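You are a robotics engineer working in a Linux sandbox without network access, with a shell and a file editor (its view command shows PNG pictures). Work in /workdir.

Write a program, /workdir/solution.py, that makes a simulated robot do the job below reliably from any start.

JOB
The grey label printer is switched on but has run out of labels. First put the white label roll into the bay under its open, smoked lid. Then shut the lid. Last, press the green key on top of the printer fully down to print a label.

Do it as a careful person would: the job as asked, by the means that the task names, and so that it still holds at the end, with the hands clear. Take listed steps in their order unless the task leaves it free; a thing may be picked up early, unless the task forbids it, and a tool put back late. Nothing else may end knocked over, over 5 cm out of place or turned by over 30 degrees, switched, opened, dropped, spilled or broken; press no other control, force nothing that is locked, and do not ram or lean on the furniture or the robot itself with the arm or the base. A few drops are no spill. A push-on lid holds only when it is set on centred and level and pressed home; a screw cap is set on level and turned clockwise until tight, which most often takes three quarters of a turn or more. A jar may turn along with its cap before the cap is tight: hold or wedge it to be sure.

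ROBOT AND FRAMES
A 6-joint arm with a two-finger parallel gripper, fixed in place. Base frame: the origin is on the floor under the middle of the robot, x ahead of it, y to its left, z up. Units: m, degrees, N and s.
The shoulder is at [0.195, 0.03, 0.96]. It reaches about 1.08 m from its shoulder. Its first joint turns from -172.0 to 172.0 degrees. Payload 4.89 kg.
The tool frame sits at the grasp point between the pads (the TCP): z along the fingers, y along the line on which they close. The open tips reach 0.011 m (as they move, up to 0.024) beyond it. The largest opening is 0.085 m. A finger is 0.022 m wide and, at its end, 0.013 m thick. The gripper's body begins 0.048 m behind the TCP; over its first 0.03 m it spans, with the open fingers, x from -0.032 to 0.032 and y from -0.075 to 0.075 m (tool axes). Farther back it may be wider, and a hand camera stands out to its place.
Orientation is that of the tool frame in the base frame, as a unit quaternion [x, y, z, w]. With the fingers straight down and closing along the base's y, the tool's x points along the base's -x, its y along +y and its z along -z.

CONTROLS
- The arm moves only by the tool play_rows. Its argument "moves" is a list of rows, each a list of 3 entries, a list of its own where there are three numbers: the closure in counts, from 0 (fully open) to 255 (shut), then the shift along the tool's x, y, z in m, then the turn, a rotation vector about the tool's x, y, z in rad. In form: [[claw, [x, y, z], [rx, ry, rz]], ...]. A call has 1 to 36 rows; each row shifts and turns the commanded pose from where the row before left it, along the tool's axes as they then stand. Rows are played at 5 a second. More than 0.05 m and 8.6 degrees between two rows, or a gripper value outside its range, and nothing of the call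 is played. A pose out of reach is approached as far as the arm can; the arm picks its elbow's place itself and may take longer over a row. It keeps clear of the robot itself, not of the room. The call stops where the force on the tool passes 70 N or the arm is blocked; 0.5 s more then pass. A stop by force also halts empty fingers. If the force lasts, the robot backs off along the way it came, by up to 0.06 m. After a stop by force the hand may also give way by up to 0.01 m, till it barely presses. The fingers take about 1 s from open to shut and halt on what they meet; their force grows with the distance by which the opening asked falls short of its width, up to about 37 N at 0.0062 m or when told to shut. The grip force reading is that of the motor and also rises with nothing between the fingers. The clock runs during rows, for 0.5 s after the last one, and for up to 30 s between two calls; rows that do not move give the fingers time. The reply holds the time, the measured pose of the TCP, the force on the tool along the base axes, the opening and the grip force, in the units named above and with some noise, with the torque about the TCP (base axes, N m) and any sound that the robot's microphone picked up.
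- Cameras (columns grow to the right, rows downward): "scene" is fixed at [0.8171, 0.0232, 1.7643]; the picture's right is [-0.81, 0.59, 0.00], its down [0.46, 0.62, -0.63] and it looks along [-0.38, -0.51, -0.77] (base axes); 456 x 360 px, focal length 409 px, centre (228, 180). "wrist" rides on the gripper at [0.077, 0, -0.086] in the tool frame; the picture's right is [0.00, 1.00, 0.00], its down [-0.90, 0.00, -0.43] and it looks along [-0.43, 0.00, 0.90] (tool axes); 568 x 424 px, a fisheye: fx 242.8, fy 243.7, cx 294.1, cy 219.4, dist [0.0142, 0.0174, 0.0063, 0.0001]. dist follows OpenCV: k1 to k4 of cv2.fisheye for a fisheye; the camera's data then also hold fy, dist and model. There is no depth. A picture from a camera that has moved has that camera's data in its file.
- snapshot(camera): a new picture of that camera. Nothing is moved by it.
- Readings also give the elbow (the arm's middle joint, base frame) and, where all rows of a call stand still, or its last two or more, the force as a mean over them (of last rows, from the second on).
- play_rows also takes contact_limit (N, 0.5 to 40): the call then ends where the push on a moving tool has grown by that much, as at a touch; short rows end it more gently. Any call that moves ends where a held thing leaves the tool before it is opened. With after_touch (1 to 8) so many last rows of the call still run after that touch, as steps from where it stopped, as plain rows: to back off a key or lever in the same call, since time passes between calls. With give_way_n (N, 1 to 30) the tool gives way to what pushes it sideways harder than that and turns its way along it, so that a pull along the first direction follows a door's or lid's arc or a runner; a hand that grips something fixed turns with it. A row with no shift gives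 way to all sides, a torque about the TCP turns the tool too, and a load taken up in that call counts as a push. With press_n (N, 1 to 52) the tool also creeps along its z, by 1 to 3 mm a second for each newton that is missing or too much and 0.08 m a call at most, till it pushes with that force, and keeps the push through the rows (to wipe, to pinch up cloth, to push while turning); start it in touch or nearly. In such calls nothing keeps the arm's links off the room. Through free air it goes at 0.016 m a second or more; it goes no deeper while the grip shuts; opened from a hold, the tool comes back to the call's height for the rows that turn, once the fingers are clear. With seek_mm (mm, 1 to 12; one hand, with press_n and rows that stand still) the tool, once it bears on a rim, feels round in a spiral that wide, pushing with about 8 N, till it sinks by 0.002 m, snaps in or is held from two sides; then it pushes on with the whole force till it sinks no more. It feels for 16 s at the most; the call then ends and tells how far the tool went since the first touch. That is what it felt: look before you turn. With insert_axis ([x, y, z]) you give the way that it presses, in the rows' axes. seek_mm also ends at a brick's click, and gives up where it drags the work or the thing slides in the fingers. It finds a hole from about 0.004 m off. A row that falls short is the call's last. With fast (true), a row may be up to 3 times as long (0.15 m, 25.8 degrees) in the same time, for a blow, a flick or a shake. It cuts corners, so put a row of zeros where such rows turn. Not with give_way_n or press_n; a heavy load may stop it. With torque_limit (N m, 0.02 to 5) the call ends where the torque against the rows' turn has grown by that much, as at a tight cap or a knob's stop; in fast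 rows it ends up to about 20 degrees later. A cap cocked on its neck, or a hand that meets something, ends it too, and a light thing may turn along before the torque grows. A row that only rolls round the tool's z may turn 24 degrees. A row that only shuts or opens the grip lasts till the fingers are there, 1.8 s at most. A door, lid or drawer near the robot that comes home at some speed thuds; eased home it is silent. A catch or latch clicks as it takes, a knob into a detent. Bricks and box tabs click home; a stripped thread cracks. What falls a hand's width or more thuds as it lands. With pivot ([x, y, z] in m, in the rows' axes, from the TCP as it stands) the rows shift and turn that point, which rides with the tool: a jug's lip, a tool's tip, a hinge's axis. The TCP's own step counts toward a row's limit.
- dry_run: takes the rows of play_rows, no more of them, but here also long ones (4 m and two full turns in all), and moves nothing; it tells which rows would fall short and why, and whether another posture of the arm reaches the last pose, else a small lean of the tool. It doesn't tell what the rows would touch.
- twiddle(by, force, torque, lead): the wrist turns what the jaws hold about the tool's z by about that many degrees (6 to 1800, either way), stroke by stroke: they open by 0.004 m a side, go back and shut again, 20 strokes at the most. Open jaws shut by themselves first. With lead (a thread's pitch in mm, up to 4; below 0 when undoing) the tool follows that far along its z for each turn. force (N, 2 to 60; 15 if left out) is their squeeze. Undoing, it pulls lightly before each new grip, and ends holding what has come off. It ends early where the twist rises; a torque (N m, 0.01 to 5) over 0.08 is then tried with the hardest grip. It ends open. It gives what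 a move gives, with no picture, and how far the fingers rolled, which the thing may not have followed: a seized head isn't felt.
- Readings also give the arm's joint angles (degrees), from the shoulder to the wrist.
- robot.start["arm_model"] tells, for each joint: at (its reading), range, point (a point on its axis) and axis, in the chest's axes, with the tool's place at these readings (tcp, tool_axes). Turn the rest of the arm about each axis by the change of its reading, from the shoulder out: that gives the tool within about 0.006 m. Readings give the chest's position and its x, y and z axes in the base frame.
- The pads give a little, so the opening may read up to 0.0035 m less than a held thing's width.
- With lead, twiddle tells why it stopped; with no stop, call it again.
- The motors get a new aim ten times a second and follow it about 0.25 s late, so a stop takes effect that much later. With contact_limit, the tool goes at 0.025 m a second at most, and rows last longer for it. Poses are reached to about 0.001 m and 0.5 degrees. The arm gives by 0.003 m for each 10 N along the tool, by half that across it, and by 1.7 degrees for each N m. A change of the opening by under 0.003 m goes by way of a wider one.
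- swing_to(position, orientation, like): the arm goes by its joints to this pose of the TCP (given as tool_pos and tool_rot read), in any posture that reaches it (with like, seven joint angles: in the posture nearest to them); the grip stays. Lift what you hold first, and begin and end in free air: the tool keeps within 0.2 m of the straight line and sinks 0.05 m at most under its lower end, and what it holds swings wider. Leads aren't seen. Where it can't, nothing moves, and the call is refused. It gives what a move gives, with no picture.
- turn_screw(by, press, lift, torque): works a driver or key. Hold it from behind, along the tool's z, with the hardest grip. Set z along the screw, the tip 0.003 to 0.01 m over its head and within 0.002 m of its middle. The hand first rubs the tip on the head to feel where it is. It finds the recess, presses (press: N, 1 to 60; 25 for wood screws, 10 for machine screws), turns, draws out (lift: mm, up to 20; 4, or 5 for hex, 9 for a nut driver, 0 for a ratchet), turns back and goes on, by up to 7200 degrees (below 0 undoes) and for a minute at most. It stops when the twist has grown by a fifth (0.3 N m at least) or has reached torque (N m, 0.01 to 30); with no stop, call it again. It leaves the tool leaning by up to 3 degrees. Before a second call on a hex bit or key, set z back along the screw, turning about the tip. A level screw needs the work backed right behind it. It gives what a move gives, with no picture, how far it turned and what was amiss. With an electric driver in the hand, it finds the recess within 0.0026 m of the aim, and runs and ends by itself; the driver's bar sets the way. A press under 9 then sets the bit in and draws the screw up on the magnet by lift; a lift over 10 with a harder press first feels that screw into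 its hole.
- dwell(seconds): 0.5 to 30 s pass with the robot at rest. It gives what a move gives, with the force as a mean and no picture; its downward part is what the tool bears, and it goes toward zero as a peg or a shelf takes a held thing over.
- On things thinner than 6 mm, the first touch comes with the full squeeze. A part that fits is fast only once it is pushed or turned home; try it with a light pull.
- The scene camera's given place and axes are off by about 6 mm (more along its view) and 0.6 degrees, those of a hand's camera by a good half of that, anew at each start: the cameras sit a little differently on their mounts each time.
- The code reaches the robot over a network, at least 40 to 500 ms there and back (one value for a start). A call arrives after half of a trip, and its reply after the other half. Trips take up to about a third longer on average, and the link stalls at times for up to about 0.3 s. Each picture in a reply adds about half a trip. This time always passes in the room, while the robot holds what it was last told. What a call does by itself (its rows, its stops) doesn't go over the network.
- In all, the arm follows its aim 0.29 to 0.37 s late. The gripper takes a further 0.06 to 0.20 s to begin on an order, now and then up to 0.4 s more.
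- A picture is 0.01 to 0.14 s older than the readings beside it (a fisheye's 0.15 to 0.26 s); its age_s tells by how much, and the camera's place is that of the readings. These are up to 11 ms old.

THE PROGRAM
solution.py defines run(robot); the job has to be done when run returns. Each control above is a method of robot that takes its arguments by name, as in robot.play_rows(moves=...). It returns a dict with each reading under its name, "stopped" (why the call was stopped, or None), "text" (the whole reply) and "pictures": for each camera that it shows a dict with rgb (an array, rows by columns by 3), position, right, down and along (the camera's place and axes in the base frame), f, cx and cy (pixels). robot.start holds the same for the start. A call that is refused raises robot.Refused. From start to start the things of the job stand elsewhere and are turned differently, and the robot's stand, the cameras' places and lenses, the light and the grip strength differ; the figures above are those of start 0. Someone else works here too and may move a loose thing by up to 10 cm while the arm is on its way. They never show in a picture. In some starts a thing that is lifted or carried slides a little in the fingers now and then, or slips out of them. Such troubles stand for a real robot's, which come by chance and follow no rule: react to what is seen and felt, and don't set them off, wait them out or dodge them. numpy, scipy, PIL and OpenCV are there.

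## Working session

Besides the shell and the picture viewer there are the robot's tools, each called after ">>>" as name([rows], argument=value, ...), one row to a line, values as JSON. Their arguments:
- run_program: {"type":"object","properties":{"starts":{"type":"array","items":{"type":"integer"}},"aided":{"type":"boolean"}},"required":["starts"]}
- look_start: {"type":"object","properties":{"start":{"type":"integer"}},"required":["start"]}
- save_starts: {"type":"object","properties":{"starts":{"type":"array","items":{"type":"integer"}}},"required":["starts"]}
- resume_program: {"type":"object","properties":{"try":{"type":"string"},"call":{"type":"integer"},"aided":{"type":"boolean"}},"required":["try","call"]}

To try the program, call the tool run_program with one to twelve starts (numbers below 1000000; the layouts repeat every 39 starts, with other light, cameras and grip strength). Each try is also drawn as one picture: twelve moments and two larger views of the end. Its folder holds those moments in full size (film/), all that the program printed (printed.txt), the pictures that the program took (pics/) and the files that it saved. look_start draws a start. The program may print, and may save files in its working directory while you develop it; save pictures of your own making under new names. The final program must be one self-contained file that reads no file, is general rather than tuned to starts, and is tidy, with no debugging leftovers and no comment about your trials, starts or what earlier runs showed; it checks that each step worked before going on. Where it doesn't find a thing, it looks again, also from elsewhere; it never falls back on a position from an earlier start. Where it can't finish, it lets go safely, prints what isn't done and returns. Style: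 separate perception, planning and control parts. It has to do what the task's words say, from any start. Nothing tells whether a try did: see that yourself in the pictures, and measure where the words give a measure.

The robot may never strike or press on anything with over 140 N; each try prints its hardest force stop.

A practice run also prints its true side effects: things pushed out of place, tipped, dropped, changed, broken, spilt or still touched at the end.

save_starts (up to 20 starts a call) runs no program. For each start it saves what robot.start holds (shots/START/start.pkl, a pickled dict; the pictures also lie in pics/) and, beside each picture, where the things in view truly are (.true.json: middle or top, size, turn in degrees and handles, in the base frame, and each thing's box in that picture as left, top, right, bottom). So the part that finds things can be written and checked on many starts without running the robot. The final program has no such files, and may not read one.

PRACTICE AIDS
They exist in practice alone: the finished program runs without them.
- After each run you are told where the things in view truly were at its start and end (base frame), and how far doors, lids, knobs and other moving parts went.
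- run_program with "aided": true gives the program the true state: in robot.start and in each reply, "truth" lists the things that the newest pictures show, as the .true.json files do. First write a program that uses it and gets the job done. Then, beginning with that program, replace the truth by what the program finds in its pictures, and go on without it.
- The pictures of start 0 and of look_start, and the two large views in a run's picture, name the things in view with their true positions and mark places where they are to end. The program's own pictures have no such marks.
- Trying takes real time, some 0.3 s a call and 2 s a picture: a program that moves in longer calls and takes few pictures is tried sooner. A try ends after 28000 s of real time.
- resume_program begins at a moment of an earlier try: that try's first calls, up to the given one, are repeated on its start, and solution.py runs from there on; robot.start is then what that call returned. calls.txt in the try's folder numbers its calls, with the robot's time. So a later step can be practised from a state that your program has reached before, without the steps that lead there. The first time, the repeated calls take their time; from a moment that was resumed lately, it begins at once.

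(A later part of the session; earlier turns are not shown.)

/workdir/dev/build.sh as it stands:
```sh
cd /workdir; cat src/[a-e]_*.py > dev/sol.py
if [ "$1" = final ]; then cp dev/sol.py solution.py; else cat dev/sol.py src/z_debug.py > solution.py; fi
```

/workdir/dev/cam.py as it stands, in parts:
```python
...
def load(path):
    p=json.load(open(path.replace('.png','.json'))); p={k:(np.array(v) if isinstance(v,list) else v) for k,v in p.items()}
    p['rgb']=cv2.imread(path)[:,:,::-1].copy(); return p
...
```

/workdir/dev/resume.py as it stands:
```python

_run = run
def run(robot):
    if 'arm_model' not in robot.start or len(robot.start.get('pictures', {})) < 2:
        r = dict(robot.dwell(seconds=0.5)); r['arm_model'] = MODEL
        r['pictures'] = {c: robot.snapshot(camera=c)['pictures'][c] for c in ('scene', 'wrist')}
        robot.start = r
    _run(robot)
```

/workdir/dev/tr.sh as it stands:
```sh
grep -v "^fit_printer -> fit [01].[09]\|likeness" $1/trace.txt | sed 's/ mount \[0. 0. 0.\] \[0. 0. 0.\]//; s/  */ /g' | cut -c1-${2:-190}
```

>>> run_program(starts=[39,42,46,50,58,59,73,77,107,111,137,151])

```text
start 39: the program ran to its end; ended at 384 s after 181 calls; force stops 0; side effects: none; picture: runs/027_start39/film.png
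truly, at the start (base frame, m): label roll middle [0.772, -0.34, 0.945], turned -163.0 degrees; roll bay top [0.52, -0.59, 0.932], turned -135.0 degrees; label printer lid middle [0.559, -0.629, 1.048], turned to 95.0 degrees (shut 0.0, open 105.0); print key middle [0.447, -0.557, 1.0], slid to -0.0 (shut 0.0, open 0.002); label printer switch middle [0.481, -0.523, 1.004], slid to 0.012 (shut 0.0, open 0.012); label printer middle [0.484, -0.555, 0.959], turned -135.0 degrees
truly, at the end (base frame, m): label printer lid middle [0.522, -0.593, 1.003], turned to -0.0 degrees (shut 0.0, open 105.0); print key middle [0.447, -0.557, 1.0], slid to -0.0 (shut 0.0, open 0.002); label printer switch middle [0.481, -0.523, 1.004], slid to 0.012 (shut 0.0, open 0.012); label printer middle [0.485, -0.555, 0.959], turned -135.0 degrees; square sticky note pack middle [0.556, -0.756, 0.925], turned -102.0 degrees; pen cap middle [0.713, -0.806, 1.049], turned 6.0 degrees; pen cap middle [0.733, -0.786, 1.049], turned -41.0 degrees; pen cap middle [0.772, -0.747, 1.049], turned -135.0 degrees; square sticky note pack middle [0.461, -0.839, 0.925], turned -156.0 degrees; gel pen middle [0.733, -0.786, 0.991], turned -41.0 degrees; gel pen middle [0.713, -0.806, 0.991], turned 6.0 degrees; pen cap middle [0.755, -0.809, 1.049], turned -119.0 degrees; pen cap middle [0.775, -0.789, 1.049], turned -166.0 degrees; gel pen middle [0.772, -0.747, 0.991], turned -135.0 degrees; gel pen middle [0.673, -0.846, 0.991], turned 100.0 degrees; pen cap middle [0.795, -0.769, 1.049], turned 147.0 degrees
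truly, parts that move: label printer lid turns from 0 (shut) to 105 (open) degrees: 95 at the start, -0 to 95 on the way, -0 at the end; print key slides from 0 (shut) to 2 (open) mm: -0 at the start, -0 to 2 on the way, -0 at the end; label printer switch slides from 0 (shut) to 12 (open) mm: 12 at the start, 12 to 12 on the way, 12 at the end; barcode reader switch slides from 0 (shut) to 12 (open) mm: 0 at the start, 0 to 0 on the way, 0 at the end; kitchen scale tare button slides from 0 (shut) to 2 (open) mm: -0 at the start, -0 to -0 on the way, -0 at the end; top drawer unit drawer slides from 0 (shut) to 445 (open) mm: 0 at the start, 0 to 0 on the way, 0 at the end; second drawer unit drawer slides from 0 (shut) to 445 (open) mm: 0 at the start, 0 to 0 on the way, 0 at the end
Setback: the roll slipped out of the fingers.
Setback: the fingers did not shut on the roll.
Setback: the roll slipped out of the fingers.
Done.

start 42: the program ran to its end; ended at 157 s after 77 calls; force stops 0; side effects: none; picture: runs/027_start42/film.png
truly, at the start (base frame, m): label roll middle [0.464, -0.365, 0.945], turned -165.0 degrees; roll bay top [0.484, -0.555, 0.932], turned -135.0 degrees; label printer lid middle [0.523, -0.594, 1.048], turned to 95.0 degrees (shut 0.0, open 105.0); print key middle [0.412, -0.522, 1.0], slid to -0.0 (shut 0.0, open 0.002); label printer switch middle [0.446, -0.488, 1.004], slid to 0.012 (shut 0.0, open 0.012); label printer middle [0.449, -0.52, 0.959], turned -135.0 degrees; barcode reader switch middle [0.74, -0.396, 0.962], slid to 0.0 (shut 0.0, open 0.012)
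truly, at the end (base frame, m): label printer lid middle [0.487, -0.557, 1.003], turned to -0.0 degrees (shut 0.0, open 105.0); print key middle [0.412, -0.522, 1.0], slid to -0.0 (shut 0.0, open 0.002); label printer switch middle [0.446, -0.488, 1.004], slid to 0.012 (shut 0.0, open 0.012); label printer middle [0.449, -0.52, 0.959], turned -135.0 degrees; square sticky note pack middle [0.521, -0.721, 0.925], turned -102.0 degrees; pen cap middle [0.678, -0.771, 1.049], turned 6.0 degrees; pen cap middle [0.698, -0.751, 1.049], turned -41.0 degrees; pen cap middle [0.737, -0.711, 1.049], turned -135.0 degrees; pen cap middle [0.638, -0.81, 1.049], turned 100.0 degrees; square sticky note pack middle [0.425, -0.804, 0.925], turned -156.0 degrees; gel pen middle [0.697, -0.751, 0.991], turned -41.0 degrees; gel pen middle [0.678, -0.771, 0.991], turned 6.0 degrees; gel pen middle [0.737, -0.711, 0.991], turned -135.0 degrees; gel pen middle [0.638, -0.81, 0.991], turned 100.0 degrees; barcode reader switch middle [0.74, -0.396, 0.962], slid to 0.0 (shut 0.0, open 0.012); barcode reader middle [0.76, -0.484, 0.961], turned -135.0 degrees
truly, parts that move: label printer lid turns from 0 (shut) to 105 (open) degrees: 95 at the start, -0 to 95 on the way, -0 at the end; print key slides from 0 (shut) to 2 (open) mm: -0 at the start, -0 to 2 on the way, -0 at the end; label printer switch slides from 0 (shut) to 12 (open) mm: 12 at the start, 12 to 12 on the way, 12 at the end; barcode reader switch slides from 0 (shut) to 12 (open) mm: 0 at the start, 0 to 0 on the way, 0 at the end
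Done.

start 46: the program ran to its end; ended at 170 s after 78 calls; force stops 0; side effects: none; picture: runs/027_start46/film.png
truly, at the start (base frame, m): label roll middle [0.319, -0.366, 0.945], turned -30.0 degrees; label printer lid middle [0.488, -0.559, 1.048], turned to 95.0 degrees (shut 0.0, open 105.0); print key middle [0.376, -0.486, 1.0], slid to -0.0 (shut 0.0, open 0.002)
truly, at the end (base frame, m): label printer lid middle [0.452, -0.522, 1.003], turned to -0.0 degrees (shut 0.0, open 105.0); print key middle [0.376, -0.486, 1.0], slid to -0.0 (shut 0.0, open 0.002); label printer switch middle [0.41, -0.452, 1.004], slid to 0.012 (shut 0.0, open 0.012); label printer middle [0.414, -0.484, 0.959], turned -135.0 degrees; square sticky note pack middle [0.485, -0.685, 0.925], turned -102.0 degrees; square sticky note pack middle [0.39, -0.768, 0.925], turned -156.0 degrees; gel pen middle [0.662, -0.715, 0.991], turned -41.0 degrees; gel pen middle [0.642, -0.735, 0.991], turned 6.0 degrees; gel pen middle [0.702, -0.676, 0.991], turned -135.0 degrees; gel pen middle [0.603, -0.775, 0.991], turned 100.0 degrees; barcode reader switch middle [0.704, -0.36, 0.962], slid to 0.0 (shut 0.0, open 0.012); barcode reader middle [0.725, -0.449, 0.961], turned -135.0 degrees; gel pen middle [0.704, -0.718, 0.991], turned -166.0 degrees; gel pen middle [0.645, -0.778, 0.991], turned -25.0 degrees; gel pen middle [0.724, -0.698, 0.991], turned 147.0 degrees; gel pen middle [0.625, -0.797, 0.991], turned 22.0 degrees
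truly, parts that move: label printer lid turns from 0 (shut) to 105 (open) degrees: 95 at the start, -0 to 95 on the way, -0 at the end; print key slides from 0 (shut) to 2 (open) mm: -0 at the start, -0 to 2 on the way, -0 at the end; label printer switch slides from 0 (shut) to 12 (open) mm: 12 at the start, 12 to 12 on the way, 12 at the end; barcode reader switch slides from 0 (shut) to 12 (open) mm: 0 at the start, 0 to 0 on the way, 0 at the end
Done.

start 50: the program ran to its end; ended at 1402 s after 619 calls; force stops 0; side effects: label roll on the floor; picture: runs/027_start50/film.png
truly, at the start (base frame, m): label roll middle [0.549, -0.289, 0.945], turned -56.0 degrees; label printer lid middle [0.559, -0.559, 1.048], turned to 95.0 degrees (shut 0.0, open 105.0); print key middle [0.447, -0.486, 1.0], slid to -0.0 (shut 0.0, open 0.002)
truly, at the end (base frame, m): roll bay top [0.52, -0.52, 0.932], turned -135.0 degrees; label printer lid middle [0.559, -0.559, 1.048], turned to 95.0 degrees (shut 0.0, open 105.0); print key middle [0.447, -0.486, 1.0], slid to -0.0 (shut 0.0, open 0.002); label printer switch middle [0.481, -0.452, 1.004], slid to 0.012 (shut 0.0, open 0.012); label printer middle [0.484, -0.484, 0.959], turned -135.0 degrees; square sticky note pack middle [0.556, -0.685, 0.925], turned -102.0 degrees; pen cap middle [0.713, -0.735, 1.049], turned 6.0 degrees; pen cap middle [0.733, -0.716, 1.049], turned -41.0 degrees; pen cap middle [0.673, -0.774, 1.049], turned 100.0 degrees; square sticky note pack middle [0.461, -0.768, 0.925], turned -156.0 degrees; gel pen middle [0.733, -0.715, 0.991], turned -41.0 degrees; gel pen middle [0.713, -0.735, 0.991], turned 6.0 degrees; gel pen middle [0.772, -0.676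, 0.991], turned -135.0 degrees; gel pen middle [0.673, -0.775, 0.991], turned 100.0 degrees; barcode reader switch middle [0.775, -0.36, 0.962], slid to 0.0 (shut 0.0, open 0.012); pen cap middle [0.696, -0.797, 1.049], turned 22.0 degrees
truly, parts that move: label printer lid turns from 0 (shut) to 105 (open) degrees: 95 at the start, 95 to 95 on the way, 95 at the end; print key slides from 0 (shut) to 2 (open) mm: -0 at the start, -0 to -0 on the way, -0 at the end; label printer switch slides from 0 (shut) to 12 (open) mm: 12 at the start, 12 to 12 on the way, 12 at the end; barcode reader switch slides from 0 (shut) to 12 (open) mm: 0 at the start, 0 to 0 on the way, 0 at the end; kitchen scale tare button slides from 0 (shut) to 2 (open) mm: -0 at the start, -0 to -0 on the way, -0 at the end; spray bottle trigger turns from 0 (shut) to 20 (open) degrees: -0 at the start, -0 to -0 on the way, -0 at the end
Setback: the roll slipped out of the fingers.
Setback: the roll was not where it was expected.
Setback: the roll was not found.
Setback: the roll was not found.
Setback: the roll was not found.
Setback: the roll was not found.
Setback: the roll was not found.
Setback: the roll was not found.
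Setback: the roll was not found.
Setback: the roll was not found.
Not done: put the roll into the bay; shut the lid; press the print key.

start 58: the program ran to its end; ended at 165 s after 76 calls; force stops 0; side effects: none; picture: runs/027_start58/film.png
truly, at the start (base frame, m): label roll middle [0.604, -0.602, 0.945], turned -13.0 degrees; label printer lid middle [0.488, -0.629, 1.048], turned to 95.0 degrees (shut 0.0, open 105.0); print key middle [0.376, -0.557, 1.0], slid to -0.0 (shut 0.0, open 0.002)
truly, at the end (base frame, m): label printer lid middle [0.452, -0.593, 1.003], turned to -0.0 degrees (shut 0.0, open 105.0); print key middle [0.376, -0.557, 1.0], slid to -0.0 (shut 0.0, open 0.002); label printer switch middle [0.41, -0.523, 1.004], slid to 0.012 (shut 0.0, open 0.012); label printer middle [0.414, -0.555, 0.959], turned -135.0 degrees; square sticky note pack middle [0.485, -0.756, 0.925], turned -102.0 degrees; square sticky note pack middle [0.39, -0.839, 0.925], turned -156.0 degrees; gel pen middle [0.662, -0.786, 0.991], turned -41.0 degrees; gel pen middle [0.642, -0.806, 0.991], turned 6.0 degrees; gel pen middle [0.702, -0.747, 0.991], turned -135.0 degrees; gel pen middle [0.603, -0.846, 0.991], turned 100.0 degrees; barcode reader switch middle [0.704, -0.431, 0.962], slid to 0.0 (shut 0.0, open 0.012); barcode reader middle [0.725, -0.52, 0.961], turned -135.0 degrees; gel pen middle [0.704, -0.789, 0.991], turned -166.0 degrees; gel pen middle [0.645, -0.848, 0.991], turned -25.0 degrees; gel pen middle [0.724, -0.769, 0.991], turned 147.0 degrees; gel pen middle [0.625, -0.868, 0.991], turned 22.0 degrees
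truly, parts that move: label printer lid turns from 0 (shut) to 105 (open) degrees: 95 at the start, -0 to 95 on the way, -0 at the end; print key slides from 0 (shut) to 2 (open) mm: -0 at the start, -0 to 2 on the way, -0 at the end; label printer switch slides from 0 (shut) to 12 (open) mm: 12 at the start, 12 to 12 on the way, 12 at the end; barcode reader switch slides from 0 (shut) to 12 (open) mm: 0 at the start, 0 to 0 on the way, 0 at the end
Done.

start 59: the program ran to its end; ended at 192 s after 80 calls; force stops 0; side effects: none; picture: runs/027_start59/film.png
truly, at the start (base frame, m): label roll middle [0.54, -0.187, 0.945], turned 124.0 degrees; label printer lid middle [0.559, -0.559, 1.048], turned to 95.0 degrees (shut 0.0, open 105.0); print key middle [0.447, -0.486, 1.0], slid to -0.0 (shut 0.0, open 0.002)
truly, at the end (base frame, m): label printer lid middle [0.522, -0.522, 1.003], turned to -0.0 degrees (shut 0.0, open 105.0); print key middle [0.447, -0.486, 1.0], slid to -0.0 (shut 0.0, open 0.002); label printer switch middle [0.481, -0.452, 1.004], slid to 0.012 (shut 0.0, open 0.012); label printer middle [0.485, -0.484, 0.959], turned -135.0 degrees; square sticky note pack middle [0.556, -0.685, 0.925], turned -102.0 degrees; pen cap middle [0.733, -0.716, 1.049], turned -41.0 degrees; pen cap middle [0.772, -0.676, 1.049], turned -135.0 degrees; square sticky note pack middle [0.461, -0.768, 0.925], turned -156.0 degrees; gel pen middle [0.733, -0.715, 0.991], turned -41.0 degrees; gel pen middle [0.713, -0.735, 0.991], turned 6.0 degrees; gel pen middle [0.772, -0.676, 0.991], turned -135.0 degrees; gel pen middle [0.673, -0.775, 0.991], turned 100.0 degrees; barcode reader switch middle [0.775, -0.36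, 0.962], slid to 0.0 (shut 0.0, open 0.012); barcode reader middle [0.796, -0.449, 0.961], turned -135.0 degrees; gel pen middle [0.775, -0.718, 0.991], turned -166.0 degrees; gel pen middle [0.716, -0.778, 0.991], turned -25.0 degrees
truly, parts that move: label printer lid turns from 0 (shut) to 105 (open) degrees: 95 at the start, -0 to 95.1 on the way, -0 at the end; print key slides from 0 (shut) to 2 (open) mm: -0 at the start, -0 to 2 on the way, -0 at the end; label printer switch slides from 0 (shut) to 12 (open) mm: 12 at the start, 12 to 12 on the way, 12 at the end; barcode reader switch slides from 0 (shut) to 12 (open) mm: 0 at the start, 0 to 0 on the way, 0 at the end; kitchen scale tare button slides from 0 (shut) to 2 (open) mm: -0 at the start, -0 to -0 on the way, -0 at the end
Done.

start 73: the program ran to its end; ended at 147 s after 58 calls; force stops 0; side effects: label roll is still touched; picture: runs/027_start73/film.png
truly, at the start (base frame, m): label roll middle [0.404, -0.388, 0.945], turned 96.0 degrees; label printer lid middle [0.453, -0.594, 1.048], turned to 95.0 degrees (shut 0.0, open 105.0); print key middle [0.341, -0.522, 1.0], slid to -0.0 (shut 0.0, open 0.002)
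truly, at the end (base frame, m): label roll middle [0.473, -0.376, 1.108], turned 96.0 degrees; label printer lid middle [0.452, -0.594, 1.048], turned to 93.8 degrees (shut 0.0, open 105.0); print key middle [0.341, -0.522, 1.0], slid to -0.0 (shut 0.0, open 0.002); label printer switch middle [0.375, -0.488, 1.004], slid to 0.012 (shut 0.0, open 0.012); label printer middle [0.378, -0.52, 0.959], turned -135.0 degrees; barcode reader middle [0.69, -0.484, 0.961], turned -135.0 degrees
truly, parts that move: label printer lid turns from 0 (shut) to 105 (open) degrees: 95 at the start, 92.3 to 95 on the way, 93.8 at the end; print key slides from 0 (shut) to 2 (open) mm: -0 at the start, -0 to -0 on the way, -0 at the end; label printer switch slides from 0 (shut) to 12 (open) mm: 12 at the start, 12 to 12 on the way, 12 at the end; barcode reader switch slides from 0 (shut) to 12 (open) mm: 0 at the start, 0 to 0 on the way, 0 at the end
Setback: there is no clear way for the hand.
Setback: there is no clear way for the hand.
Setback: there is no clear way for the hand.
Setback: there is no clear way for the hand.
Setback: there is no clear way for the hand.
Setback: there is no clear way for the hand.
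Setback: there is no clear way for the hand.
Setback: there is no clear way for the hand.
Setback: there is no clear way for the hand.
Setback: there is no clear way for the hand.
Not done: put the roll into the bay; shut the lid; press the print key.

start 77: the program ran to its end; ended at 195 s after 87 calls; force stops 0; side effects: none; picture: runs/027_start77/film.png
truly, at the start (base frame, m): label roll middle [0.685, -0.578, 0.945], turned 162.0 degrees; label printer lid middle [0.559, -0.629, 1.048], turned to 95.0 degrees (shut 0.0, open 105.0); print key middle [0.447, -0.557, 1.0], slid to -0.0 (shut 0.0, open 0.002)
truly, at the end (base frame, m): label printer lid middle [0.522, -0.593, 1.003], turned to -0.0 degrees (shut 0.0, open 105.0); print key middle [0.447, -0.557, 1.0], slid to -0.0 (shut 0.0, open 0.002); label printer switch middle [0.481, -0.523, 1.004], slid to 0.012 (shut 0.0, open 0.012); label printer middle [0.484, -0.555, 0.959], turned -135.0 degrees; square sticky note pack middle [0.556, -0.756, 0.925], turned -102.0 degrees; square sticky note pack middle [0.461, -0.839, 0.925], turned -156.0 degrees; gel pen middle [0.733, -0.786, 0.991], turned -41.0 degrees; gel pen middle [0.713, -0.806, 0.991], turned 6.0 degrees; gel pen middle [0.772, -0.747, 0.991], turned -135.0 degrees; gel pen middle [0.673, -0.846, 0.991], turned 100.0 degrees; barcode reader switch middle [0.775, -0.431, 0.962], slid to 0.0 (shut 0.0, open 0.012); barcode reader middle [0.796, -0.52, 0.961], turned -135.0 degrees; square sticky note pack middle [0.601, -0.891, 0.925], turned -131.0 degrees; small sticky note pack middle [0.309, -0.882, 0.925], turned -130.0 degrees; square sticky note pack middle [0.387, -0.939, 0.925], turned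 -118.0 degrees; pen stand middle [0.782, -0.855, 1.032], turned -135.0 degrees
truly, parts that move: label printer lid turns from 0 (shut) to 105 (open) degrees: 95 at the start, -0 to 95 on the way, -0 at the end; print key slides from 0 (shut) to 2 (open) mm: -0 at the start, -0 to 2 on the way, -0 at the end; label printer switch slides from 0 (shut) to 12 (open) mm: 12 at the start, 12 to 12 on the way, 12 at the end; barcode reader switch slides from 0 (shut) to 12 (open) mm: 0 at the start, 0 to 0 on the way, 0 at the end
Done.

start 107: the program ran to its end; ended at 183 s after 84 calls; force stops 0; side effects: none; picture: runs/027_start107/film.png
truly, at the start (base frame, m): label roll middle [0.672, -0.599, 0.945], turned 73.0 degrees; label printer lid middle [0.559, -0.629, 1.048], turned to 95.0 degrees (shut 0.0, open 105.0); print key middle [0.447, -0.557, 1.0], slid to -0.0 (shut 0.0, open 0.002); label printer switch middle [0.481, -0.523, 1.004], slid to 0.012 (shut 0.0, open 0.012); label printer middle [0.484, -0.555, 0.959], turned -135.0 degrees
truly, at the end (base frame, m): label printer lid middle [0.522, -0.593, 1.003], turned to -0.0 degrees (shut 0.0, open 105.0); print key middle [0.447, -0.557, 1.0], slid to -0.0 (shut 0.0, open 0.002); label printer switch middle [0.481, -0.523, 1.004], slid to 0.012 (shut 0.0, open 0.012); label printer middle [0.484, -0.555, 0.959], turned -135.0 degrees; square sticky note pack middle [0.556, -0.756, 0.925], turned -102.0 degrees; pen cap middle [0.713, -0.806, 1.049], turned 6.0 degrees; pen cap middle [0.673, -0.845, 1.049], turned 100.0 degrees; square sticky note pack middle [0.461, -0.839, 0.925], turned -156.0 degrees; gel pen middle [0.733, -0.786, 0.991], turned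 -41.0 degrees; gel pen middle [0.713, -0.806, 0.991], turned 6.0 degrees; gel pen middle [0.772, -0.747, 0.991], turned -135.0 degrees; gel pen middle [0.673, -0.846, 0.991], turned 100.0 degrees; pen cap middle [0.696, -0.868, 1.049], turned 22.0 degrees; barcode reader switch middle [0.775, -0.431, 0.962], slid to 0.0 (shut 0.0, open 0.012); barcode reader middle [0.796, -0.52, 0.961], turned -135.0 degrees; gel pen middle [0.775, -0.789, 0.991], turned -166.0 degrees
truly, parts that move: label printer lid turns from 0 (shut) to 105 (open) degrees: 95 at the start, -0 to 95 on the way, -0 at the end; print key slides from 0 (shut) to 2 (open) mm: -0 at the start, -0 to 2 on the way, -0 at the end; label printer switch slides from 0 (shut) to 12 (open) mm: 12 at the start, 12 to 12 on the way, 12 at the end; barcode reader switch slides from 0 (shut) to 12 (open) mm: 0 at the start, 0 to 0 on the way, 0 at the end
Done.

start 111: the program ran to its end; ended at 208 s after 86 calls; force stops 0; side effects: none; picture: runs/027_start111/film.png
truly, at the start (base frame, m): label roll middle [0.687, -0.218, 0.945], turned -26.0 degrees; roll bay top [0.414, -0.555, 0.932], turned -135.0 degrees; label printer lid middle [0.453, -0.594, 1.048], turned to 95.0 degrees (shut 0.0, open 105.0); print key middle [0.341, -0.522, 1.0], slid to -0.0 (shut 0.0, open 0.002); label printer switch middle [0.375, -0.488, 1.004], slid to 0.012 (shut 0.0, open 0.012); label printer middle [0.378, -0.52, 0.959], turned -135.0 degrees
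truly, at the end (base frame, m): label printer lid middle [0.417, -0.557, 1.003], turned to -0.0 degrees (shut 0.0, open 105.0); print key middle [0.342, -0.521, 1.0], slid to -0.0 (shut 0.0, open 0.002); label printer switch middle [0.375, -0.487, 1.004], slid to 0.012 (shut 0.0, open 0.012); label printer middle [0.379, -0.519, 0.959], turned -135.0 degrees; square sticky note pack middle [0.45, -0.721, 0.925], turned -102.0 degrees; square sticky note pack middle [0.355, -0.804, 0.925], turned -156.0 degrees; gel pen middle [0.627, -0.751, 0.991], turned -41.0 degrees; gel pen middle [0.607, -0.771, 0.991], turned 6.0 degrees; gel pen middle [0.666, -0.711, 0.991], turned -135.0 degrees; gel pen middle [0.567, -0.81, 0.991], turned 100.0 degrees; barcode reader switch middle [0.669, -0.396, 0.962], slid to 0.0 (shut 0.0, open 0.012); barcode reader middle [0.69, -0.484, 0.961], turned -135.0 degrees; gel pen middle [0.669, -0.754, 0.991], turned -166.0 degrees; gel pen middle [0.61, -0.813, 0.991], turned -25.0 degrees; gel pen middle [0.689, -0.734, 0.991], turned 147.0 degrees; gel pen middle [0.59, -0.833, 0.991], turned 22.0 degrees
truly, parts that move: label printer lid turns from 0 (shut) to 105 (open) degrees: 95 at the start, -0 to 95.5 on the way, -0 at the end; print key slides from 0 (shut) to 2 (open) mm: -0 at the start, -0 to 2 on the way, -0 at the end; label printer switch slides from 0 (shut) to 12 (open) mm: 12 at the start, 12 to 12 on the way, 12 at the end; barcode reader switch slides from 0 (shut) to 12 (open) mm: 0 at the start, 0 to 0 on the way, 0 at the end; kitchen scale tare button slides from 0 (shut) to 2 (open) mm: -0 at the start, -0 to -0 on the way, -0 at the end
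Done.

start 137: the program ran to its end; ended at 182 s after 76 calls; force stops 0; side effects: none; picture: runs/027_start137/film.png
truly, at the start (base frame, m): label roll middle [0.54, -0.187, 0.945], turned 124.0 degrees; label printer lid middle [0.559, -0.559, 1.048], turned to 95.0 degrees (shut 0.0, open 105.0); print key middle [0.447, -0.486, 1.0], slid to -0.0 (shut 0.0, open 0.002); label printer switch middle [0.481, -0.452, 1.004], slid to 0.012 (shut 0.0, open 0.012)
truly, at the end (base frame, m): label printer lid middle [0.522, -0.522, 1.003], turned to -0.0 degrees (shut 0.0, open 105.0); print key middle [0.447, -0.486, 1.0], slid to -0.0 (shut 0.0, open 0.002); label printer switch middle [0.481, -0.452, 1.004], slid to 0.012 (shut 0.0, open 0.012); label printer middle [0.485, -0.484, 0.959], turned -135.0 degrees; square sticky note pack middle [0.556, -0.685, 0.925], turned -102.0 degrees; pen cap middle [0.713, -0.735, 1.049], turned 6.0 degrees; pen cap middle [0.733, -0.716, 1.049], turned -41.0 degrees; pen cap middle [0.772, -0.676, 1.049], turned -135.0 degrees; pen cap middle [0.673, -0.774, 1.049], turned 100.0 degrees; square sticky note pack middle [0.461, -0.768, 0.925], turned -156.0 degrees; gel pen middle [0.733, -0.715, 0.991], turned -41.0 degrees; gel pen middle [0.713, -0.735, 0.991], turned 6.0 degrees; pen cap middle [0.755, -0.738, 1.049], turned -119.0 degrees; pen cap middle [0.736, -0.758, 1.049], turned -72.0 degrees; pen cap middle [0.775, -0.718, 1.049], turned -166.0 degrees; gel pen middle [0.772, -0.676, 0.991], turned -135.0 degrees
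truly, parts that move: label printer lid turns from 0 (shut) to 105 (open) degrees: 95 at the start, -0 to 95.1 on the way, -0 at the end; print key slides from 0 (shut) to 2 (open) mm: -0 at the start, -0 to 2 on the way, -0 at the end; label printer switch slides from 0 (shut) to 12 (open) mm: 12 at the start, 12 to 12 on the way, 12 at the end; barcode reader switch slides from 0 (shut) to 12 (open) mm: 0 at the start, 0 to 0 on the way, 0 at the end; kitchen scale tare button slides from 0 (shut) to 2 (open) mm: -0 at the start, -0 to -0 on the way, -0 at the end
Done.

start 151: the program ran to its end; ended at 169 s after 83 calls; force stops 0; side effects: none; picture: runs/027_start151/film.png
truly, at the start (base frame, m): label roll middle [0.404, -0.388, 0.945], turned 96.0 degrees; roll bay top [0.414, -0.555, 0.932], turned -135.0 degrees; label printer lid middle [0.453, -0.594, 1.048], turned to 95.0 degrees (shut 0.0, open 105.0); print key middle [0.341, -0.522, 1.0], slid to -0.0 (shut 0.0, open 0.002); label printer switch middle [0.375, -0.488, 1.004], slid to 0.012 (shut 0.0, open 0.012); label printer middle [0.378, -0.52, 0.959], turned -135.0 degrees
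truly, at the end (base frame, m): label printer lid middle [0.416, -0.557, 1.003], turned to -0.0 degrees (shut 0.0, open 105.0); print key middle [0.341, -0.522, 1.0], slid to -0.0 (shut 0.0, open 0.002); label printer switch middle [0.375, -0.488, 1.004], slid to 0.012 (shut 0.0, open 0.012); label printer middle [0.378, -0.52, 0.959], turned -135.0 degrees; square sticky note pack middle [0.45, -0.721, 0.925], turned -102.0 degrees; square sticky note pack middle [0.355, -0.804, 0.925], turned -156.0 degrees; gel pen middle [0.627, -0.751, 0.991], turned -41.0 degrees; gel pen middle [0.607, -0.771, 0.991], turned 6.0 degrees; gel pen middle [0.666, -0.711, 0.991], turned -135.0 degrees; gel pen middle [0.567, -0.81, 0.991], turned 100.0 degrees; barcode reader switch middle [0.669, -0.396, 0.962], slid to 0.0 (shut 0.0, open 0.012); barcode reader middle [0.69, -0.484, 0.961], turned -135.0 degrees; gel pen middle [0.669, -0.754, 0.991], turned -166.0 degrees; gel pen middle [0.61, -0.813, 0.991], turned -25.0 degrees; gel pen middle [0.689, -0.734, 0.991], turned 147.0 degrees; gel pen middle [0.59, -0.833, 0.991], turned 22.0 degrees
truly, parts that move: label printer lid turns from 0 (shut) to 105 (open) degrees: 95 at the start, -0 to 95 on the way, -0 at the end; print key slides from 0 (shut) to 2 (open) mm: -0 at the start, -0 to 2 on the way, -0 at the end; label printer switch slides from 0 (shut) to 12 (open) mm: 12 at the start, 12 to 12 on the way, 12 at the end; barcode reader switch slides from 0 (shut) to 12 (open) mm: 0 at the start, 0 to 0 on the way, 0 at the end
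Done.
```

```bash
cd /workdir; sh dev/tr.sh runs/027_start73 230 | tail -62
```

```text
== put_roll_into_bay
!! put_roll_into_bay there is no clear way for the hand
!! load_roll there is no clear way for the hand
== get_clear
 play n10 t107 at [-168.7 -27.2 193.4] h51 l32 err [ 0.4 0.1 -1.1] F[-0.7 0. -0.3] gap42.6 
== load_roll
== put_roll_into_bay
!! put_roll_into_bay there is no clear way for the hand
!! load_roll there is no clear way for the hand
== get_clear
 play n5 t111 at [-174.8 -22.6 207.4] h51 l32 err [-6.4 -0.3 -8.4] F[ 0.1 0.7 -1.3] gap42.6 ['out of reach, approached as far as the arm can']
== load_roll
== put_roll_into_bay
!! put_roll_into_bay there is no clear way for the hand
!! load_roll there is no clear way for the hand
== get_clear
 play n3 t116 at [-175.8 -22.5 208.3] h51 l32 err [-5.8 -0. -9.7] F[ 0.5 -0.3 -0.6] gap42.6 ['out of reach, approached as far as the arm can']
== load_roll
== put_roll_into_bay
!! put_roll_into_bay there is no clear way for the hand
!! load_roll there is no clear way for the hand
== get_clear
 play n3 t120 at [-176.9 -23.5 210.3] h51 l32 err [-6. 0.9 -7.9] F[-0.1 -0.1 -1.4] gap42.6 ['out of reach, approached as far as the arm can']
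== load_roll
== put_roll_into_bay
!! put_roll_into_bay there is no clear way for the hand
!! load_roll there is no clear way for the hand
== get_clear
 play n3 t124 at [-176.8 -23.7 211. ] h51 l32 err [-5.5 -0.4 -7.8] F[ 0. 0. -0.4] gap42.6 ['out of reach, approached as far as the arm can']
== load_roll
== put_roll_into_bay
!! put_roll_into_bay there is no clear way for the hand
!! load_roll there is no clear way for the hand
== get_clear
 play n3 t128 at [-177.6 -24.2 212.3] h51 l32 err [-5. 0.4 -7.2] F[-0.8 0.5 -0.4] gap42.6 ['out of reach, approached as far as the arm can']
== load_roll
== put_roll_into_bay
!! put_roll_into_bay there is no clear way for the hand
!! load_roll there is no clear way for the hand
== get_clear
 play n3 t132 at [-178.4 -25.1 214.2] h51 l32 err [-5.3 0.7 -6.6] F[ 0.3 0.1 -0.1] gap42.6 ['out of reach, approached as far as the arm can']
== load_roll
== put_roll_into_bay
!! put_roll_into_bay there is no clear way for the hand
!! load_roll there is no clear way for the hand
== get_clear
 play n3 t136 at [-178.3 -25.3 214.7] h51 l32 err [-5.4 -0.5 -8. ] F[-0.4 -0.5 -0.9] gap42.6 ['out of reach, approached as far as the arm can']
== load_roll
== put_roll_into_bay
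!! put_roll_into_bay there is no clear way for the hand
!! load_roll there is no clear way for the hand
== get_clear
 play n3 t140 at [-179.5 -26.2 216.1] h51 l32 err [-5. 0.9 -7.1] F[ 0.1 0.4 -1.6] gap42.6 ['out of reach, approached as far as the arm can']
== load_roll
== put_roll_into_bay
!! put_roll_into_bay there is no clear way for the hand
!! load_roll there is no clear way for the hand
== get_clear
 play n3 t144 at [-180.3 -26.6 217. ] h51 l32 err [-4.9 0.2 -7.6] F[-1. 0.9 -0.8] gap42.6 ['out of reach, approached as far as the arm can']
== finish
== lay_down
!! lay_down there is no clear way for the hand
```

View /workdir/runs/027_start73/film.png

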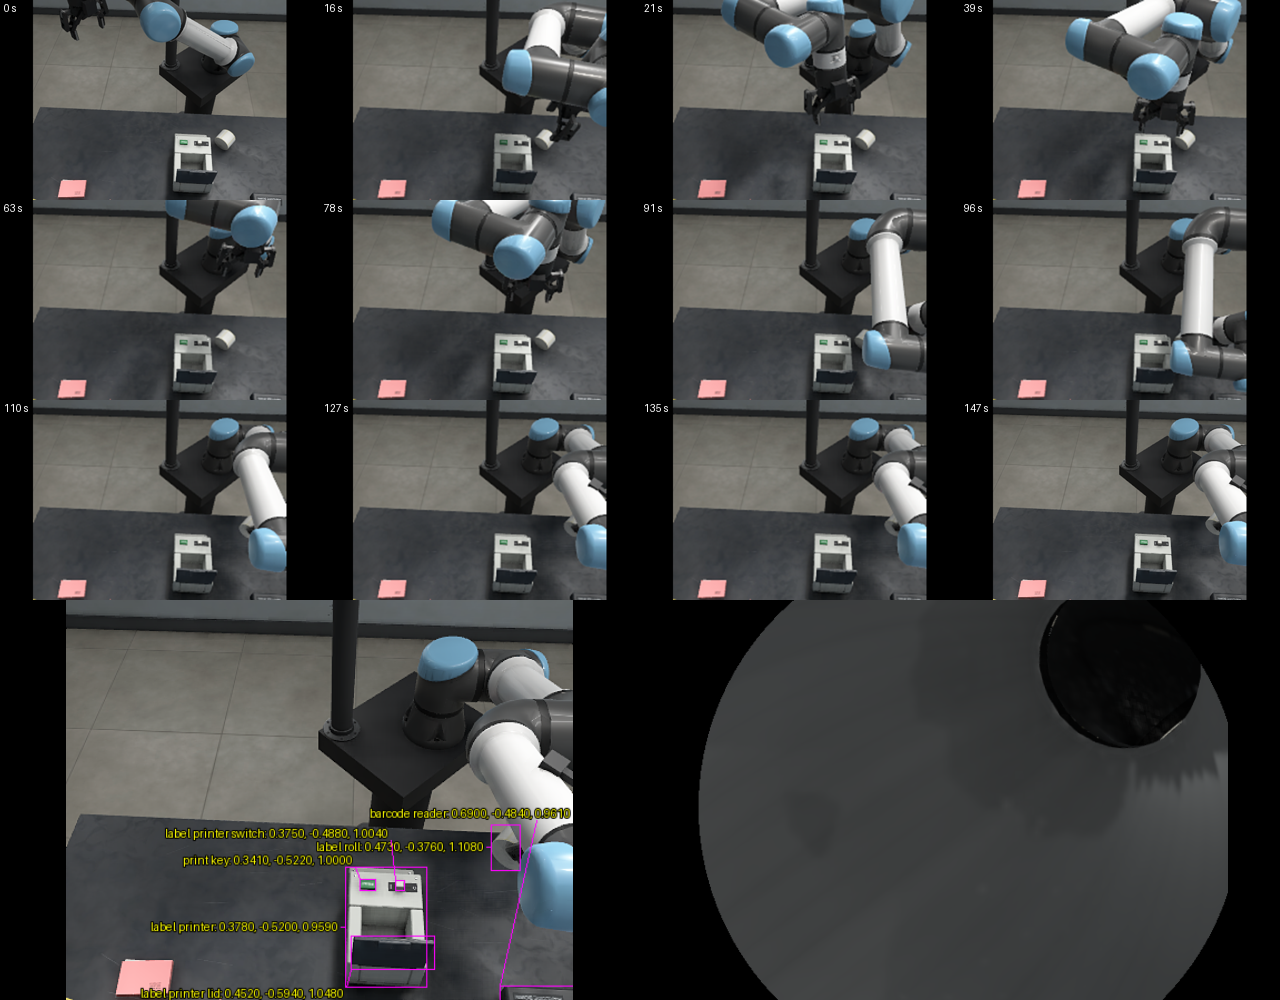

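```bash
cd /workdir; sh dev/tr.sh runs/027_start73 230 | head -60 | tail -42; ls runs/027_start73; sed -n 22,40p runs/027_start73/calls.txt | cut -c1-400
```

```text
 play n5 t42 at [ -8.6 13.2 217.9] h0 l12 err [ 0.4 0.2 -0.4] F[-0.2 -0.9 0.5] gap85.4 
roll_in_bay -> False (1.4s)
== find_roll
search_roll -> [[1.00, pose [ 407.5 -383.1 945.4] yaw 95.9], [0.48, pose [118.1 -2.2 945.6] yaw -35.5], [0.44, pose [ 225.4 -835.3 945.4] yaw 46.9]] (2.9s)
search_roll -> [[0.99, pose [ 403.7 -387.4 945.2] yaw 95.8], [0.71, pose [ 205.4 -824.5 945.3] yaw 45.6], [0.69, pose [ 853.8 -206.1 945.9] yaw 138.2]] (3.2s)
search_roll -> [[0.95, pose [ 403.8 -388.5 945.4] yaw 95.0], [0.51, pose [ 585.1 -782.2 945.1] yaw 44.1], [0.45, pose [ 359.3 -782.1 946.6] yaw 24.1]] (3.6s)
route [ -8.1 13. 262.4] h-0 l17 | [-117.8 -39.9 256. ] h0 l0
 play n14 t58 at [-117.6 -39.6 255.7] h0 l0 err [ 0.1 -0.3 -0.3] F[ 0.2 0.6 -0.3] gap85.4 
track_roll -> pose [ 402.8 -388.2 945.5] yaw 95.2 (0.1s)
route [-122.6 -159.8 256. ] h0 l0
 play n9 t62 at [-122.5 -160.6 255. ] h0 l0 err [-0.7 0.6 -1. ] F[-0.5 0.8 0. ] gap85.4 
route [-28.6 -63.5 256. ] h0 l0
 play n9 t66 at [-28.8 -63.6 255.8] h0 l0 err [ 0.1 0.2 -0.2] F[-0.4 -0.6 -0.4] gap85.4 
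confirm_roll -> pose [ 402.8 -388.9 945.4] yaw 95.1 (0.6s)
relief (6.0s)
== reach_for
route [-135.3 -54.6 263.6] h50 l29 | [-135.3 -54.6 126.6] h50 l32
 play n20 t83 at [-135.8 -54. 126.3] h50 l32 err [ 0.8 -0.1 -0.4] F[ 0.3 0.4 -0.6] gap85.4 
grasp [-121. -66.4 48.9] h50 l32 xz0.5 gap63 w43 roll [-110. -75.6 26. ] (3.8s)
 play n1 t84 at [-135.8 -53.9 126.4] h50 l32 err [ 0.9 -0.2 -0.3] F[ 0.5 0.1 -0.1] gap63.2 
track_roll -> pose [ 403.1 -389. 945.6] yaw 95.3 (0.1s)
route [-135.6 -54.4 126.6] h51 l32
 play n3 t91 at [-135.8 -53.9 126.4] h50 l32 err [ 0.5 -0.2 -0.3] F[ 0.1 0.4 -0.3] gap63.2 
grasp [-121.2 -66.1 49. ] h51 l32 xz0.5 gap63 w43 roll [-110.2 -75.2 26.1] (3.8s)
 play n22 {'contact_limit': 3} t96 at [-121.9 -65.7 50.3] h51 l32 err [0.8 0.2 1.2] F[ 0.3 0.1 -0.8] gap63.2 
 play n2 t98 at [-122. -65.8 50. ] h51 l32 err [0.8 0.3 0.9] F[0.3 0.2 0. ] gap63.2 
track_roll -> pose [ 403.4 -388.8 945.6] yaw 95.2 (0.1s)
 play n1 t101 at [-122. -65.5 50.3] h51 l32 err [1. 0.1 1.2] F[-0.5 -0.2 -0.1] gap42.6 
 play n10 t104 at [-136.1 -53.5 126.1] h51 l32 err [ 0.9 -0.3 -0.6] F[ 0.7 -0.3 -0.7] gap42.6 
== put_roll_into_bay
!! put_roll_into_bay there is no clear way for the hand
!! load_roll there is no clear way for the hand
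== get_clear
 play n10 t107 at [-168.7 -27.2 193.4] h51 l32 err [ 0.4 0.1 -1.1] F[-0.7 0. -0.3] gap42.6 
== load_roll
== put_roll_into_bay
!! put_roll_into_bay there is no clear way for the hand
!! load_roll there is no clear way for the hand
== get_clear
 play n5 t111 at [-174.8 -22.6 207.4] h51 l32 err [-6.4 -0.3 -8.4] F[ 0.1 0.7 -1.3] gap42.6 ['out of reach, approached as far as the arm can']
== load_roll
== put_roll_into_bay
calls.txt
film
film.png
pics
printed.txt
solution.py
trace.txt
22 59.6 s dry_run
23 62.4 s play_rows
24 62.8 s snapshot
25 63.5 s dry_run
26 66.3 s play_rows
27 66.7 s snapshot
28 77.6 s dry_run
29 82.6 s play_rows
30 84.3 s play_rows
31 84.7 s snapshot
32 89.1 s dry_run
33 90.7 s play_rows
34 96.2 s play_rows
35 97.7 s play_rows
36 98.0 s snapshot
37 100.8 s play_rows
38 103.9 s play_rows
39 106.9 s play_rows
40 109.7 s dwell
```

```bash
cd /workdir; cp solution.py dev/sol_027.py; ls runs/027_start73/pics runs/027_start73/film; cat dev/sol.py > solution.py; cat >> solution.py <<'E'

def run(robot):
    np.set_printoptions(precision=1, suppress=True)
    s = robot.start
    print(s['tool_pos'], s['tool_rot'], s['joint angles'], s['elbow'])
    print(s.get('arm_model'))
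E
cat dev/mkresume.sh; ls shots | head -50
```

```text
runs/027_start73/film:
00_0s.png
01_16s.png
02_21s.png
03_39s.png
04_63s.png
05_78s.png
06_91s.png
07_96s.png
08_110s.png
09_127s.png
10_135s.png
11_147s.png

runs/027_start73/pics:
000_scene.json
000_scene.png
000_wrist.json
000_wrist.png
004_wrist.json
004_wrist.png
008_wrist.json
008_wrist.png
012_wrist.json
012_wrist.png
016_wrist.json
016_wrist.png
020_wrist.json
020_wrist.png
023_wrist.json
023_wrist.png
027_wrist.json
027_wrist.png
031_wrist.json
031_wrist.png
034_wrist.json
034_wrist.png
040_wrist.json
040_wrist.png
047_wrist.json
047_wrist.png
cd /workdir; sh dev/build.sh; cat dev/resume.py >> solution.py
python3 -c "
import pickle,numpy as np
m=pickle.load(open('shots/$1/start.pkl','rb'))['arm_model']
print('MODEL =',{k:np.array(v).tolist() for k,v in m.items()})" >> solution.py
0
1
10
11
12
13
14
15
16
17
18
19
2
20
21
22
23
24
25
26
27
28
29
3
30
31
32
33
34
35
36
37
38
4
5
6
7
8
9
```

>>> resume_program(try="027_start73", call=35)

```text
start 73: the program ran to its end; ended at 96 s after 0 calls; force stops 0; side effects: printer lid is still touched; picture: runs/028_start73/film.png
truly, at the start (base frame, m): label roll middle [0.404, -0.388, 0.945], turned 96.0 degrees; label printer lid middle [0.453, -0.594, 1.048], turned to 95.0 degrees (shut 0.0, open 105.0); print key middle [0.341, -0.522, 1.0], slid to -0.0 (shut 0.0, open 0.002)
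truly, at the end (base frame, m): label roll middle [0.404, -0.388, 0.945], turned 96.0 degrees; label printer lid middle [0.452, -0.593, 1.048], turned to 93.6 degrees (shut 0.0, open 105.0); print key middle [0.341, -0.522, 1.0], slid to -0.0 (shut 0.0, open 0.002); label printer switch middle [0.375, -0.488, 1.004], slid to 0.012 (shut 0.0, open 0.012); label printer middle [0.378, -0.52, 0.959], turned -135.0 degrees; barcode reader middle [0.69, -0.484, 0.961], turned -135.0 degrees; square sticky note pack middle [0.355, -0.804, 0.925], turned -156.0 degrees
truly, parts that move: label printer lid turns from 0 (shut) to 105 (open) degrees: 95 at the start, 93.6 to 95 on the way, 93.6 at the end; print key slides from 0 (shut) to 2 (open) mm: -0 at the start, -0 to -0 on the way, -0 at the end; label printer switch slides from 0 (shut) to 12 (open) mm: 12 at the start, 12 to 12 on the way, 12 at the end; top drawer unit drawer slides from 0 (shut) to 445 (open) mm: 0 at the start, 0 to 0 on the way, 0 at the end
[0.418, -0.3867, 0.9699] [-0.043, 0.96, -0.016, -0.275] [-50.2, 47.7, 0.0, 57.7, 266.2, -116.1, 129.1] [0.2657, -0.2377, 1.2457]
{'at': [-115.74, 51.92, 0.0, 2.29, 234.32, -89.96, 64.25], 'range': [[-170.0, 170.0], [-95.0, 112.0], [0.0, 0.0], [2.0, 164.0], [-66.0, 273.0], [-170.0, 170.0], [-175.0, 175.0]], 'point': [[0.06, 0.0, 0.0], [0.1843, -0.0599, 0.0], [0.1843, -0.0599, 0.0], [-0.079, -0.3044, 0.2622], [-0.2171, -0.5908, 0.4914], [-0.1027, -0.6459, 0.4914], [-0.0592, -0.5561, 0.3912]], 'axis': [[0.0, 0.0, 1.0], [0.9008, -0.4343, 0.0], [0.0, 0.0, 0.0], [0.9008, -0.4343, 0.0], [-0.9008, 0.4343, 0.0], [-0.4343, -0.9008, 0.0019], [-0.0003, -0.002, -1.0]], 'slides': [False, False, False, False, False, False, False], 'tcp': [-0.0593, -0.5563, 0.2492], 'tool_axes':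 [[-1.0, -0.0002, 0.0003], [-0.0002, 1.0, -0.002], [-0.0003, -0.002, -1.0]]}
```

>>> save_starts(starts=[73,50])

```text
shots/73: start.pkl, pics/000_scene.true.json, pics/000_wrist.true.json
shots/50: start.pkl, pics/000_scene.true.json, pics/000_wrist.true.json
```

```bash
cd /workdir; python3 - <<'E'
import pickle,numpy as np,glob
np.set_printoptions(precision=1,suppress=True,linewidth=200)
for k in [73,34,50,11,0]:
    s=pickle.load(open(f'shots/{k}/start.pkl','rb')); print(k,s['tool_pos'],s['tool_rot'],s['joint angles'],s['arm_model']['at'],s['chest position'],s['elbow'])
print()
for k in range(39):
    s=pickle.load(open(f'shots/{k}/start.pkl','rb')); print(k,np.array(s['tool_pos'])*1e3,s['joint angles'])
print(pickle.load(open(f'shots/73/start.pkl','rb'))['text'])
E
```

```text
73 [-0.0592, -0.5563, 1.2093] [0.0, 1.0, -0.001, 0.0] [-115.7, 51.9, 0.0, 2.3, 234.3, -90.0, 64.3] [-115.74, 51.92, 0.0, 2.29, 234.32, -89.96, 64.25] [0.0, 0.0001, 0.9599] [-0.0778, -0.303, 1.222]
34 [0.4494, -0.1517, 1.2532] [-0.001, 1.0, -0.001, 0.0] [-39.9, -10.6, 0.0, 83.2, 72.7, 90.1, -40.0] [-39.91, -10.62, 0.0, 83.18, 72.65, 90.1, -39.99] [0.0001, -0.0001, 0.96] [0.0035, 0.0557, 1.3787]
50 [0.0143, -0.5145, 1.2101] [0.0, 1.0, -0.001, 0.0] [-110.2, 1.6, 0.0, 78.5, 80.3, 90.0, -110.2] [-110.15, 1.62, 0.0, 78.53, 80.3, 89.99, -110.16] [-0.0002, -0.0001, 0.9599] [0.0604, -0.015, 1.3842]
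11 [0.4187, -0.1234, 1.3076] [0.0, 1.0, 0.0, 0.0] [-39.7, -13.0, 0.0, 76.4, 63.4, 90.0, -39.7] [-39.67, -13.01, 0.0, 76.43, 63.42, 89.99, -39.68] [-0.0001, 0.0, 0.96] [-0.01, 0.066, 1.3748]
0 [0.2833, -0.3803, 1.2554] [0.0, 1.0, 0.0, 0.0] [-77.3, -7.3, 0.0, 80.2, 72.8, 90.0, -77.3] [-77.29, -7.34, 0.0, 80.15, 72.81, 90.0, -77.3] [-0.0, -0.0, 0.9599] [0.0546, 0.0562, 1.3831]

0 [ 283.3 -380.3 1255.4] [-77.3, -7.3, 0.0, 80.2, 72.8, 90.0, -77.3]
1 [ 392.8 -265.8 1266.1] [-56.9, -9.0, 0.0, 79.9, 70.9, 90.0, -57.0]
2 [ 302.8 -365.3 1243.9] [-74.2, -8.1, 0.0, 82.6, 74.4, 90.0, -74.2]
3 [ 445.4  -48.  1298.6] [-27.3, -12.3, 0.0, 77.4, 65.0, 90.0, -27.3]
4 [ 412.9 -294.9 1262.1] [-56.8, -4.5, 0.0, 76.6, 72.1, 90.0, -56.9]
5 [  17.9 -481.4 1210.2] [-111.1, -3.1, 0.0, 83.1, 80.2, 90.0, -111.1]
6 [ 449.9 -334.1 1252.7] [-55.7, 2.6, 0.0, 71.1, 73.7, 90.0, -55.7]
7 [ 240.  -408.7 1235.3] [-83.7, -7.3, 0.0, 83.2, 75.9, 90.0, -83.7]
8 [ 501.8 -178.8 1231.2] [-38.4, -3.3, 0.0, 80.2, 76.9, 90.0, -38.4]
9 [ 106.9 -497.5 1209.7] [-100.2, -0.7, 0.0, 80.8, 80.2, 90.0, -100.2]
10 [ 334.4 -197.  1315.3] [-59.1, -18.0, 0.0, 78.5, 60.5, 90.0, -59.1]
11 [ 418.7 -123.4 1307.6] [-39.7, -13.0, 0.0, 76.4, 63.4, 90.0, -39.7]
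12 [ 455.1  -76.2 1236.4] [-30.4, -13.4, 0.0, 87.8, 74.5, 90.0, -30.4]
13 [ 325.7 -211.3 1304.1] [-61.8, -18.5, 0.0, 80.7, 62.2, 90.0, -61.8]
14 [ 465.3  -72.3 1238. ] [-29.1, -12.0, 0.0, 86.6, 74.6, 90.0, -29.1]
15 [ 334.7 -289.1 1259.7] [-66.1, -12.9, 0.0, 83.9, 71.0, 90.0, -66.1]
16 [ 100.9 -515.7 1287.1] [-100.5, 4.8, 0.0, 63.4, 68.2, 90.0, -100.5]
17 [ 500.  -139.9 1245.3] [-34.5, -4.9, 0.0, 79.5, 74.7, 90.0, -34.5]
18 [ 332.8 -337.7 1316. ] [-69.0, -5.1, 0.0, 68.6, 63.5, 90.0, -69.0]
19 [ 381.1  -73.8 1314.5] [-37.0, -19.2, 0.0, 79.4, 60.3, 90.0, -37.0]
20 [ 382.1  -66.4 1306.6] [-35.7, -19.7, 0.0, 81.0, 61.3, 90.0, -35.7]
21 [ 388.2   -1.8 1318.9] [-24.4, -19.0, 0.0, 78.5, 59.5, 90.0, -24.4]
22 [ 288.6 -376.4 1321. ] [-76.5, -3.9, 0.0, 66.8, 62.8, 90.0, -76.5]
23 [  87.8 -466.1 1210. ] [-103.3, -5.2, 0.0, 85.1, 79.9, 90.0, -103.3]
24 [ 436.5  -36.2 1251.3] [-26.2, -16.1, 0.0, 87.5, 71.4, 90.0, -26.3]
25 [ 200.2 -332.5 1297.3] [-88.9, -16.1, 0.0, 80.2, 64.1, 90.0, -88.9]
26 [ 455.5 -131.8 1246.2] [-37.1, -11.1, 0.0, 84.6, 73.7, 90.1, -37.2]
27 [ 382.1  -69.2 1336. ] [-36.2, -17.6, 0.0, 74.7, 57.2, 90.0, -36.2]
28 [ 449.3 -151.7 1255.2] [-39.9, -10.5, 0.0, 82.8, 72.3, 90.1, -40.0]
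29 [ 473.7  -23.4 1230.3] [-22.1, -11.9, 0.0, 87.7, 75.8, 90.0, -22.1]
30 [ 192.2 -464.9 1286.6] [-90.2, 0.0, 0.0, 68.6, 68.5, 90.0, -90.3]
31 [ 462.4 -106.9 1268.8] [-33.7, -10.2, 0.0, 80.5, 70.4, 90.0, -33.7]
32 [ 386.1  -40.  1327.3] [-31.1, -18.3, 0.0, 76.7, 58.4, 90.0, -31.1]
33 [ 183.8 -397.7 1210. ] [-91.5, -12.3, 0.0, 91.0, 78.7, 90.0, -91.5]
34 [ 449.4 -151.7 1253.2] [-39.9, -10.6, 0.0, 83.2, 72.7, 90.1, -40.0]
35 [ 448.4 -105.9 1268.3] [-34.7, -12.1, 0.0, 81.9, 69.9, 90.0, -34.7]
36 [  -8.8 -474.1 1209.9] [-114.5, -3.6, 0.0, 83.6, 80.1, 90.0, -114.5]
37 [ 196.4 -335.  1288.4] [-89.6, -16.5, 0.0, 82.0, 65.5, 90.0, -89.6]
38 [  10.2 -474.2 1209.9] [-112.3, -3.9, 0.0, 83.9, 80.1, 90.0, -112.4]
t: 0.0
tool_pos: [-0.0592, -0.5563, 1.2093]
tool_rot: [0.0, 1.0, -0.001, 0.0]
contact_force: [0.2, 0.5, -0.2]
moment: [0.01, 0.01, 0.0]
finger_gap: 0.0854
grip_force: 0.1
joint angles: [-115.7, 51.9, 0.0, 2.3, 234.3, -90.0, 64.3]
elbow: [-0.0778, -0.303, 1.222]
chest position: [0.0, 0.0001, 0.9599]
chest axes: [[1.0, 0.0002, 0.0], [-0.0002, 1.0, 0.0], [0.0, 0.0, 1.0]]
```

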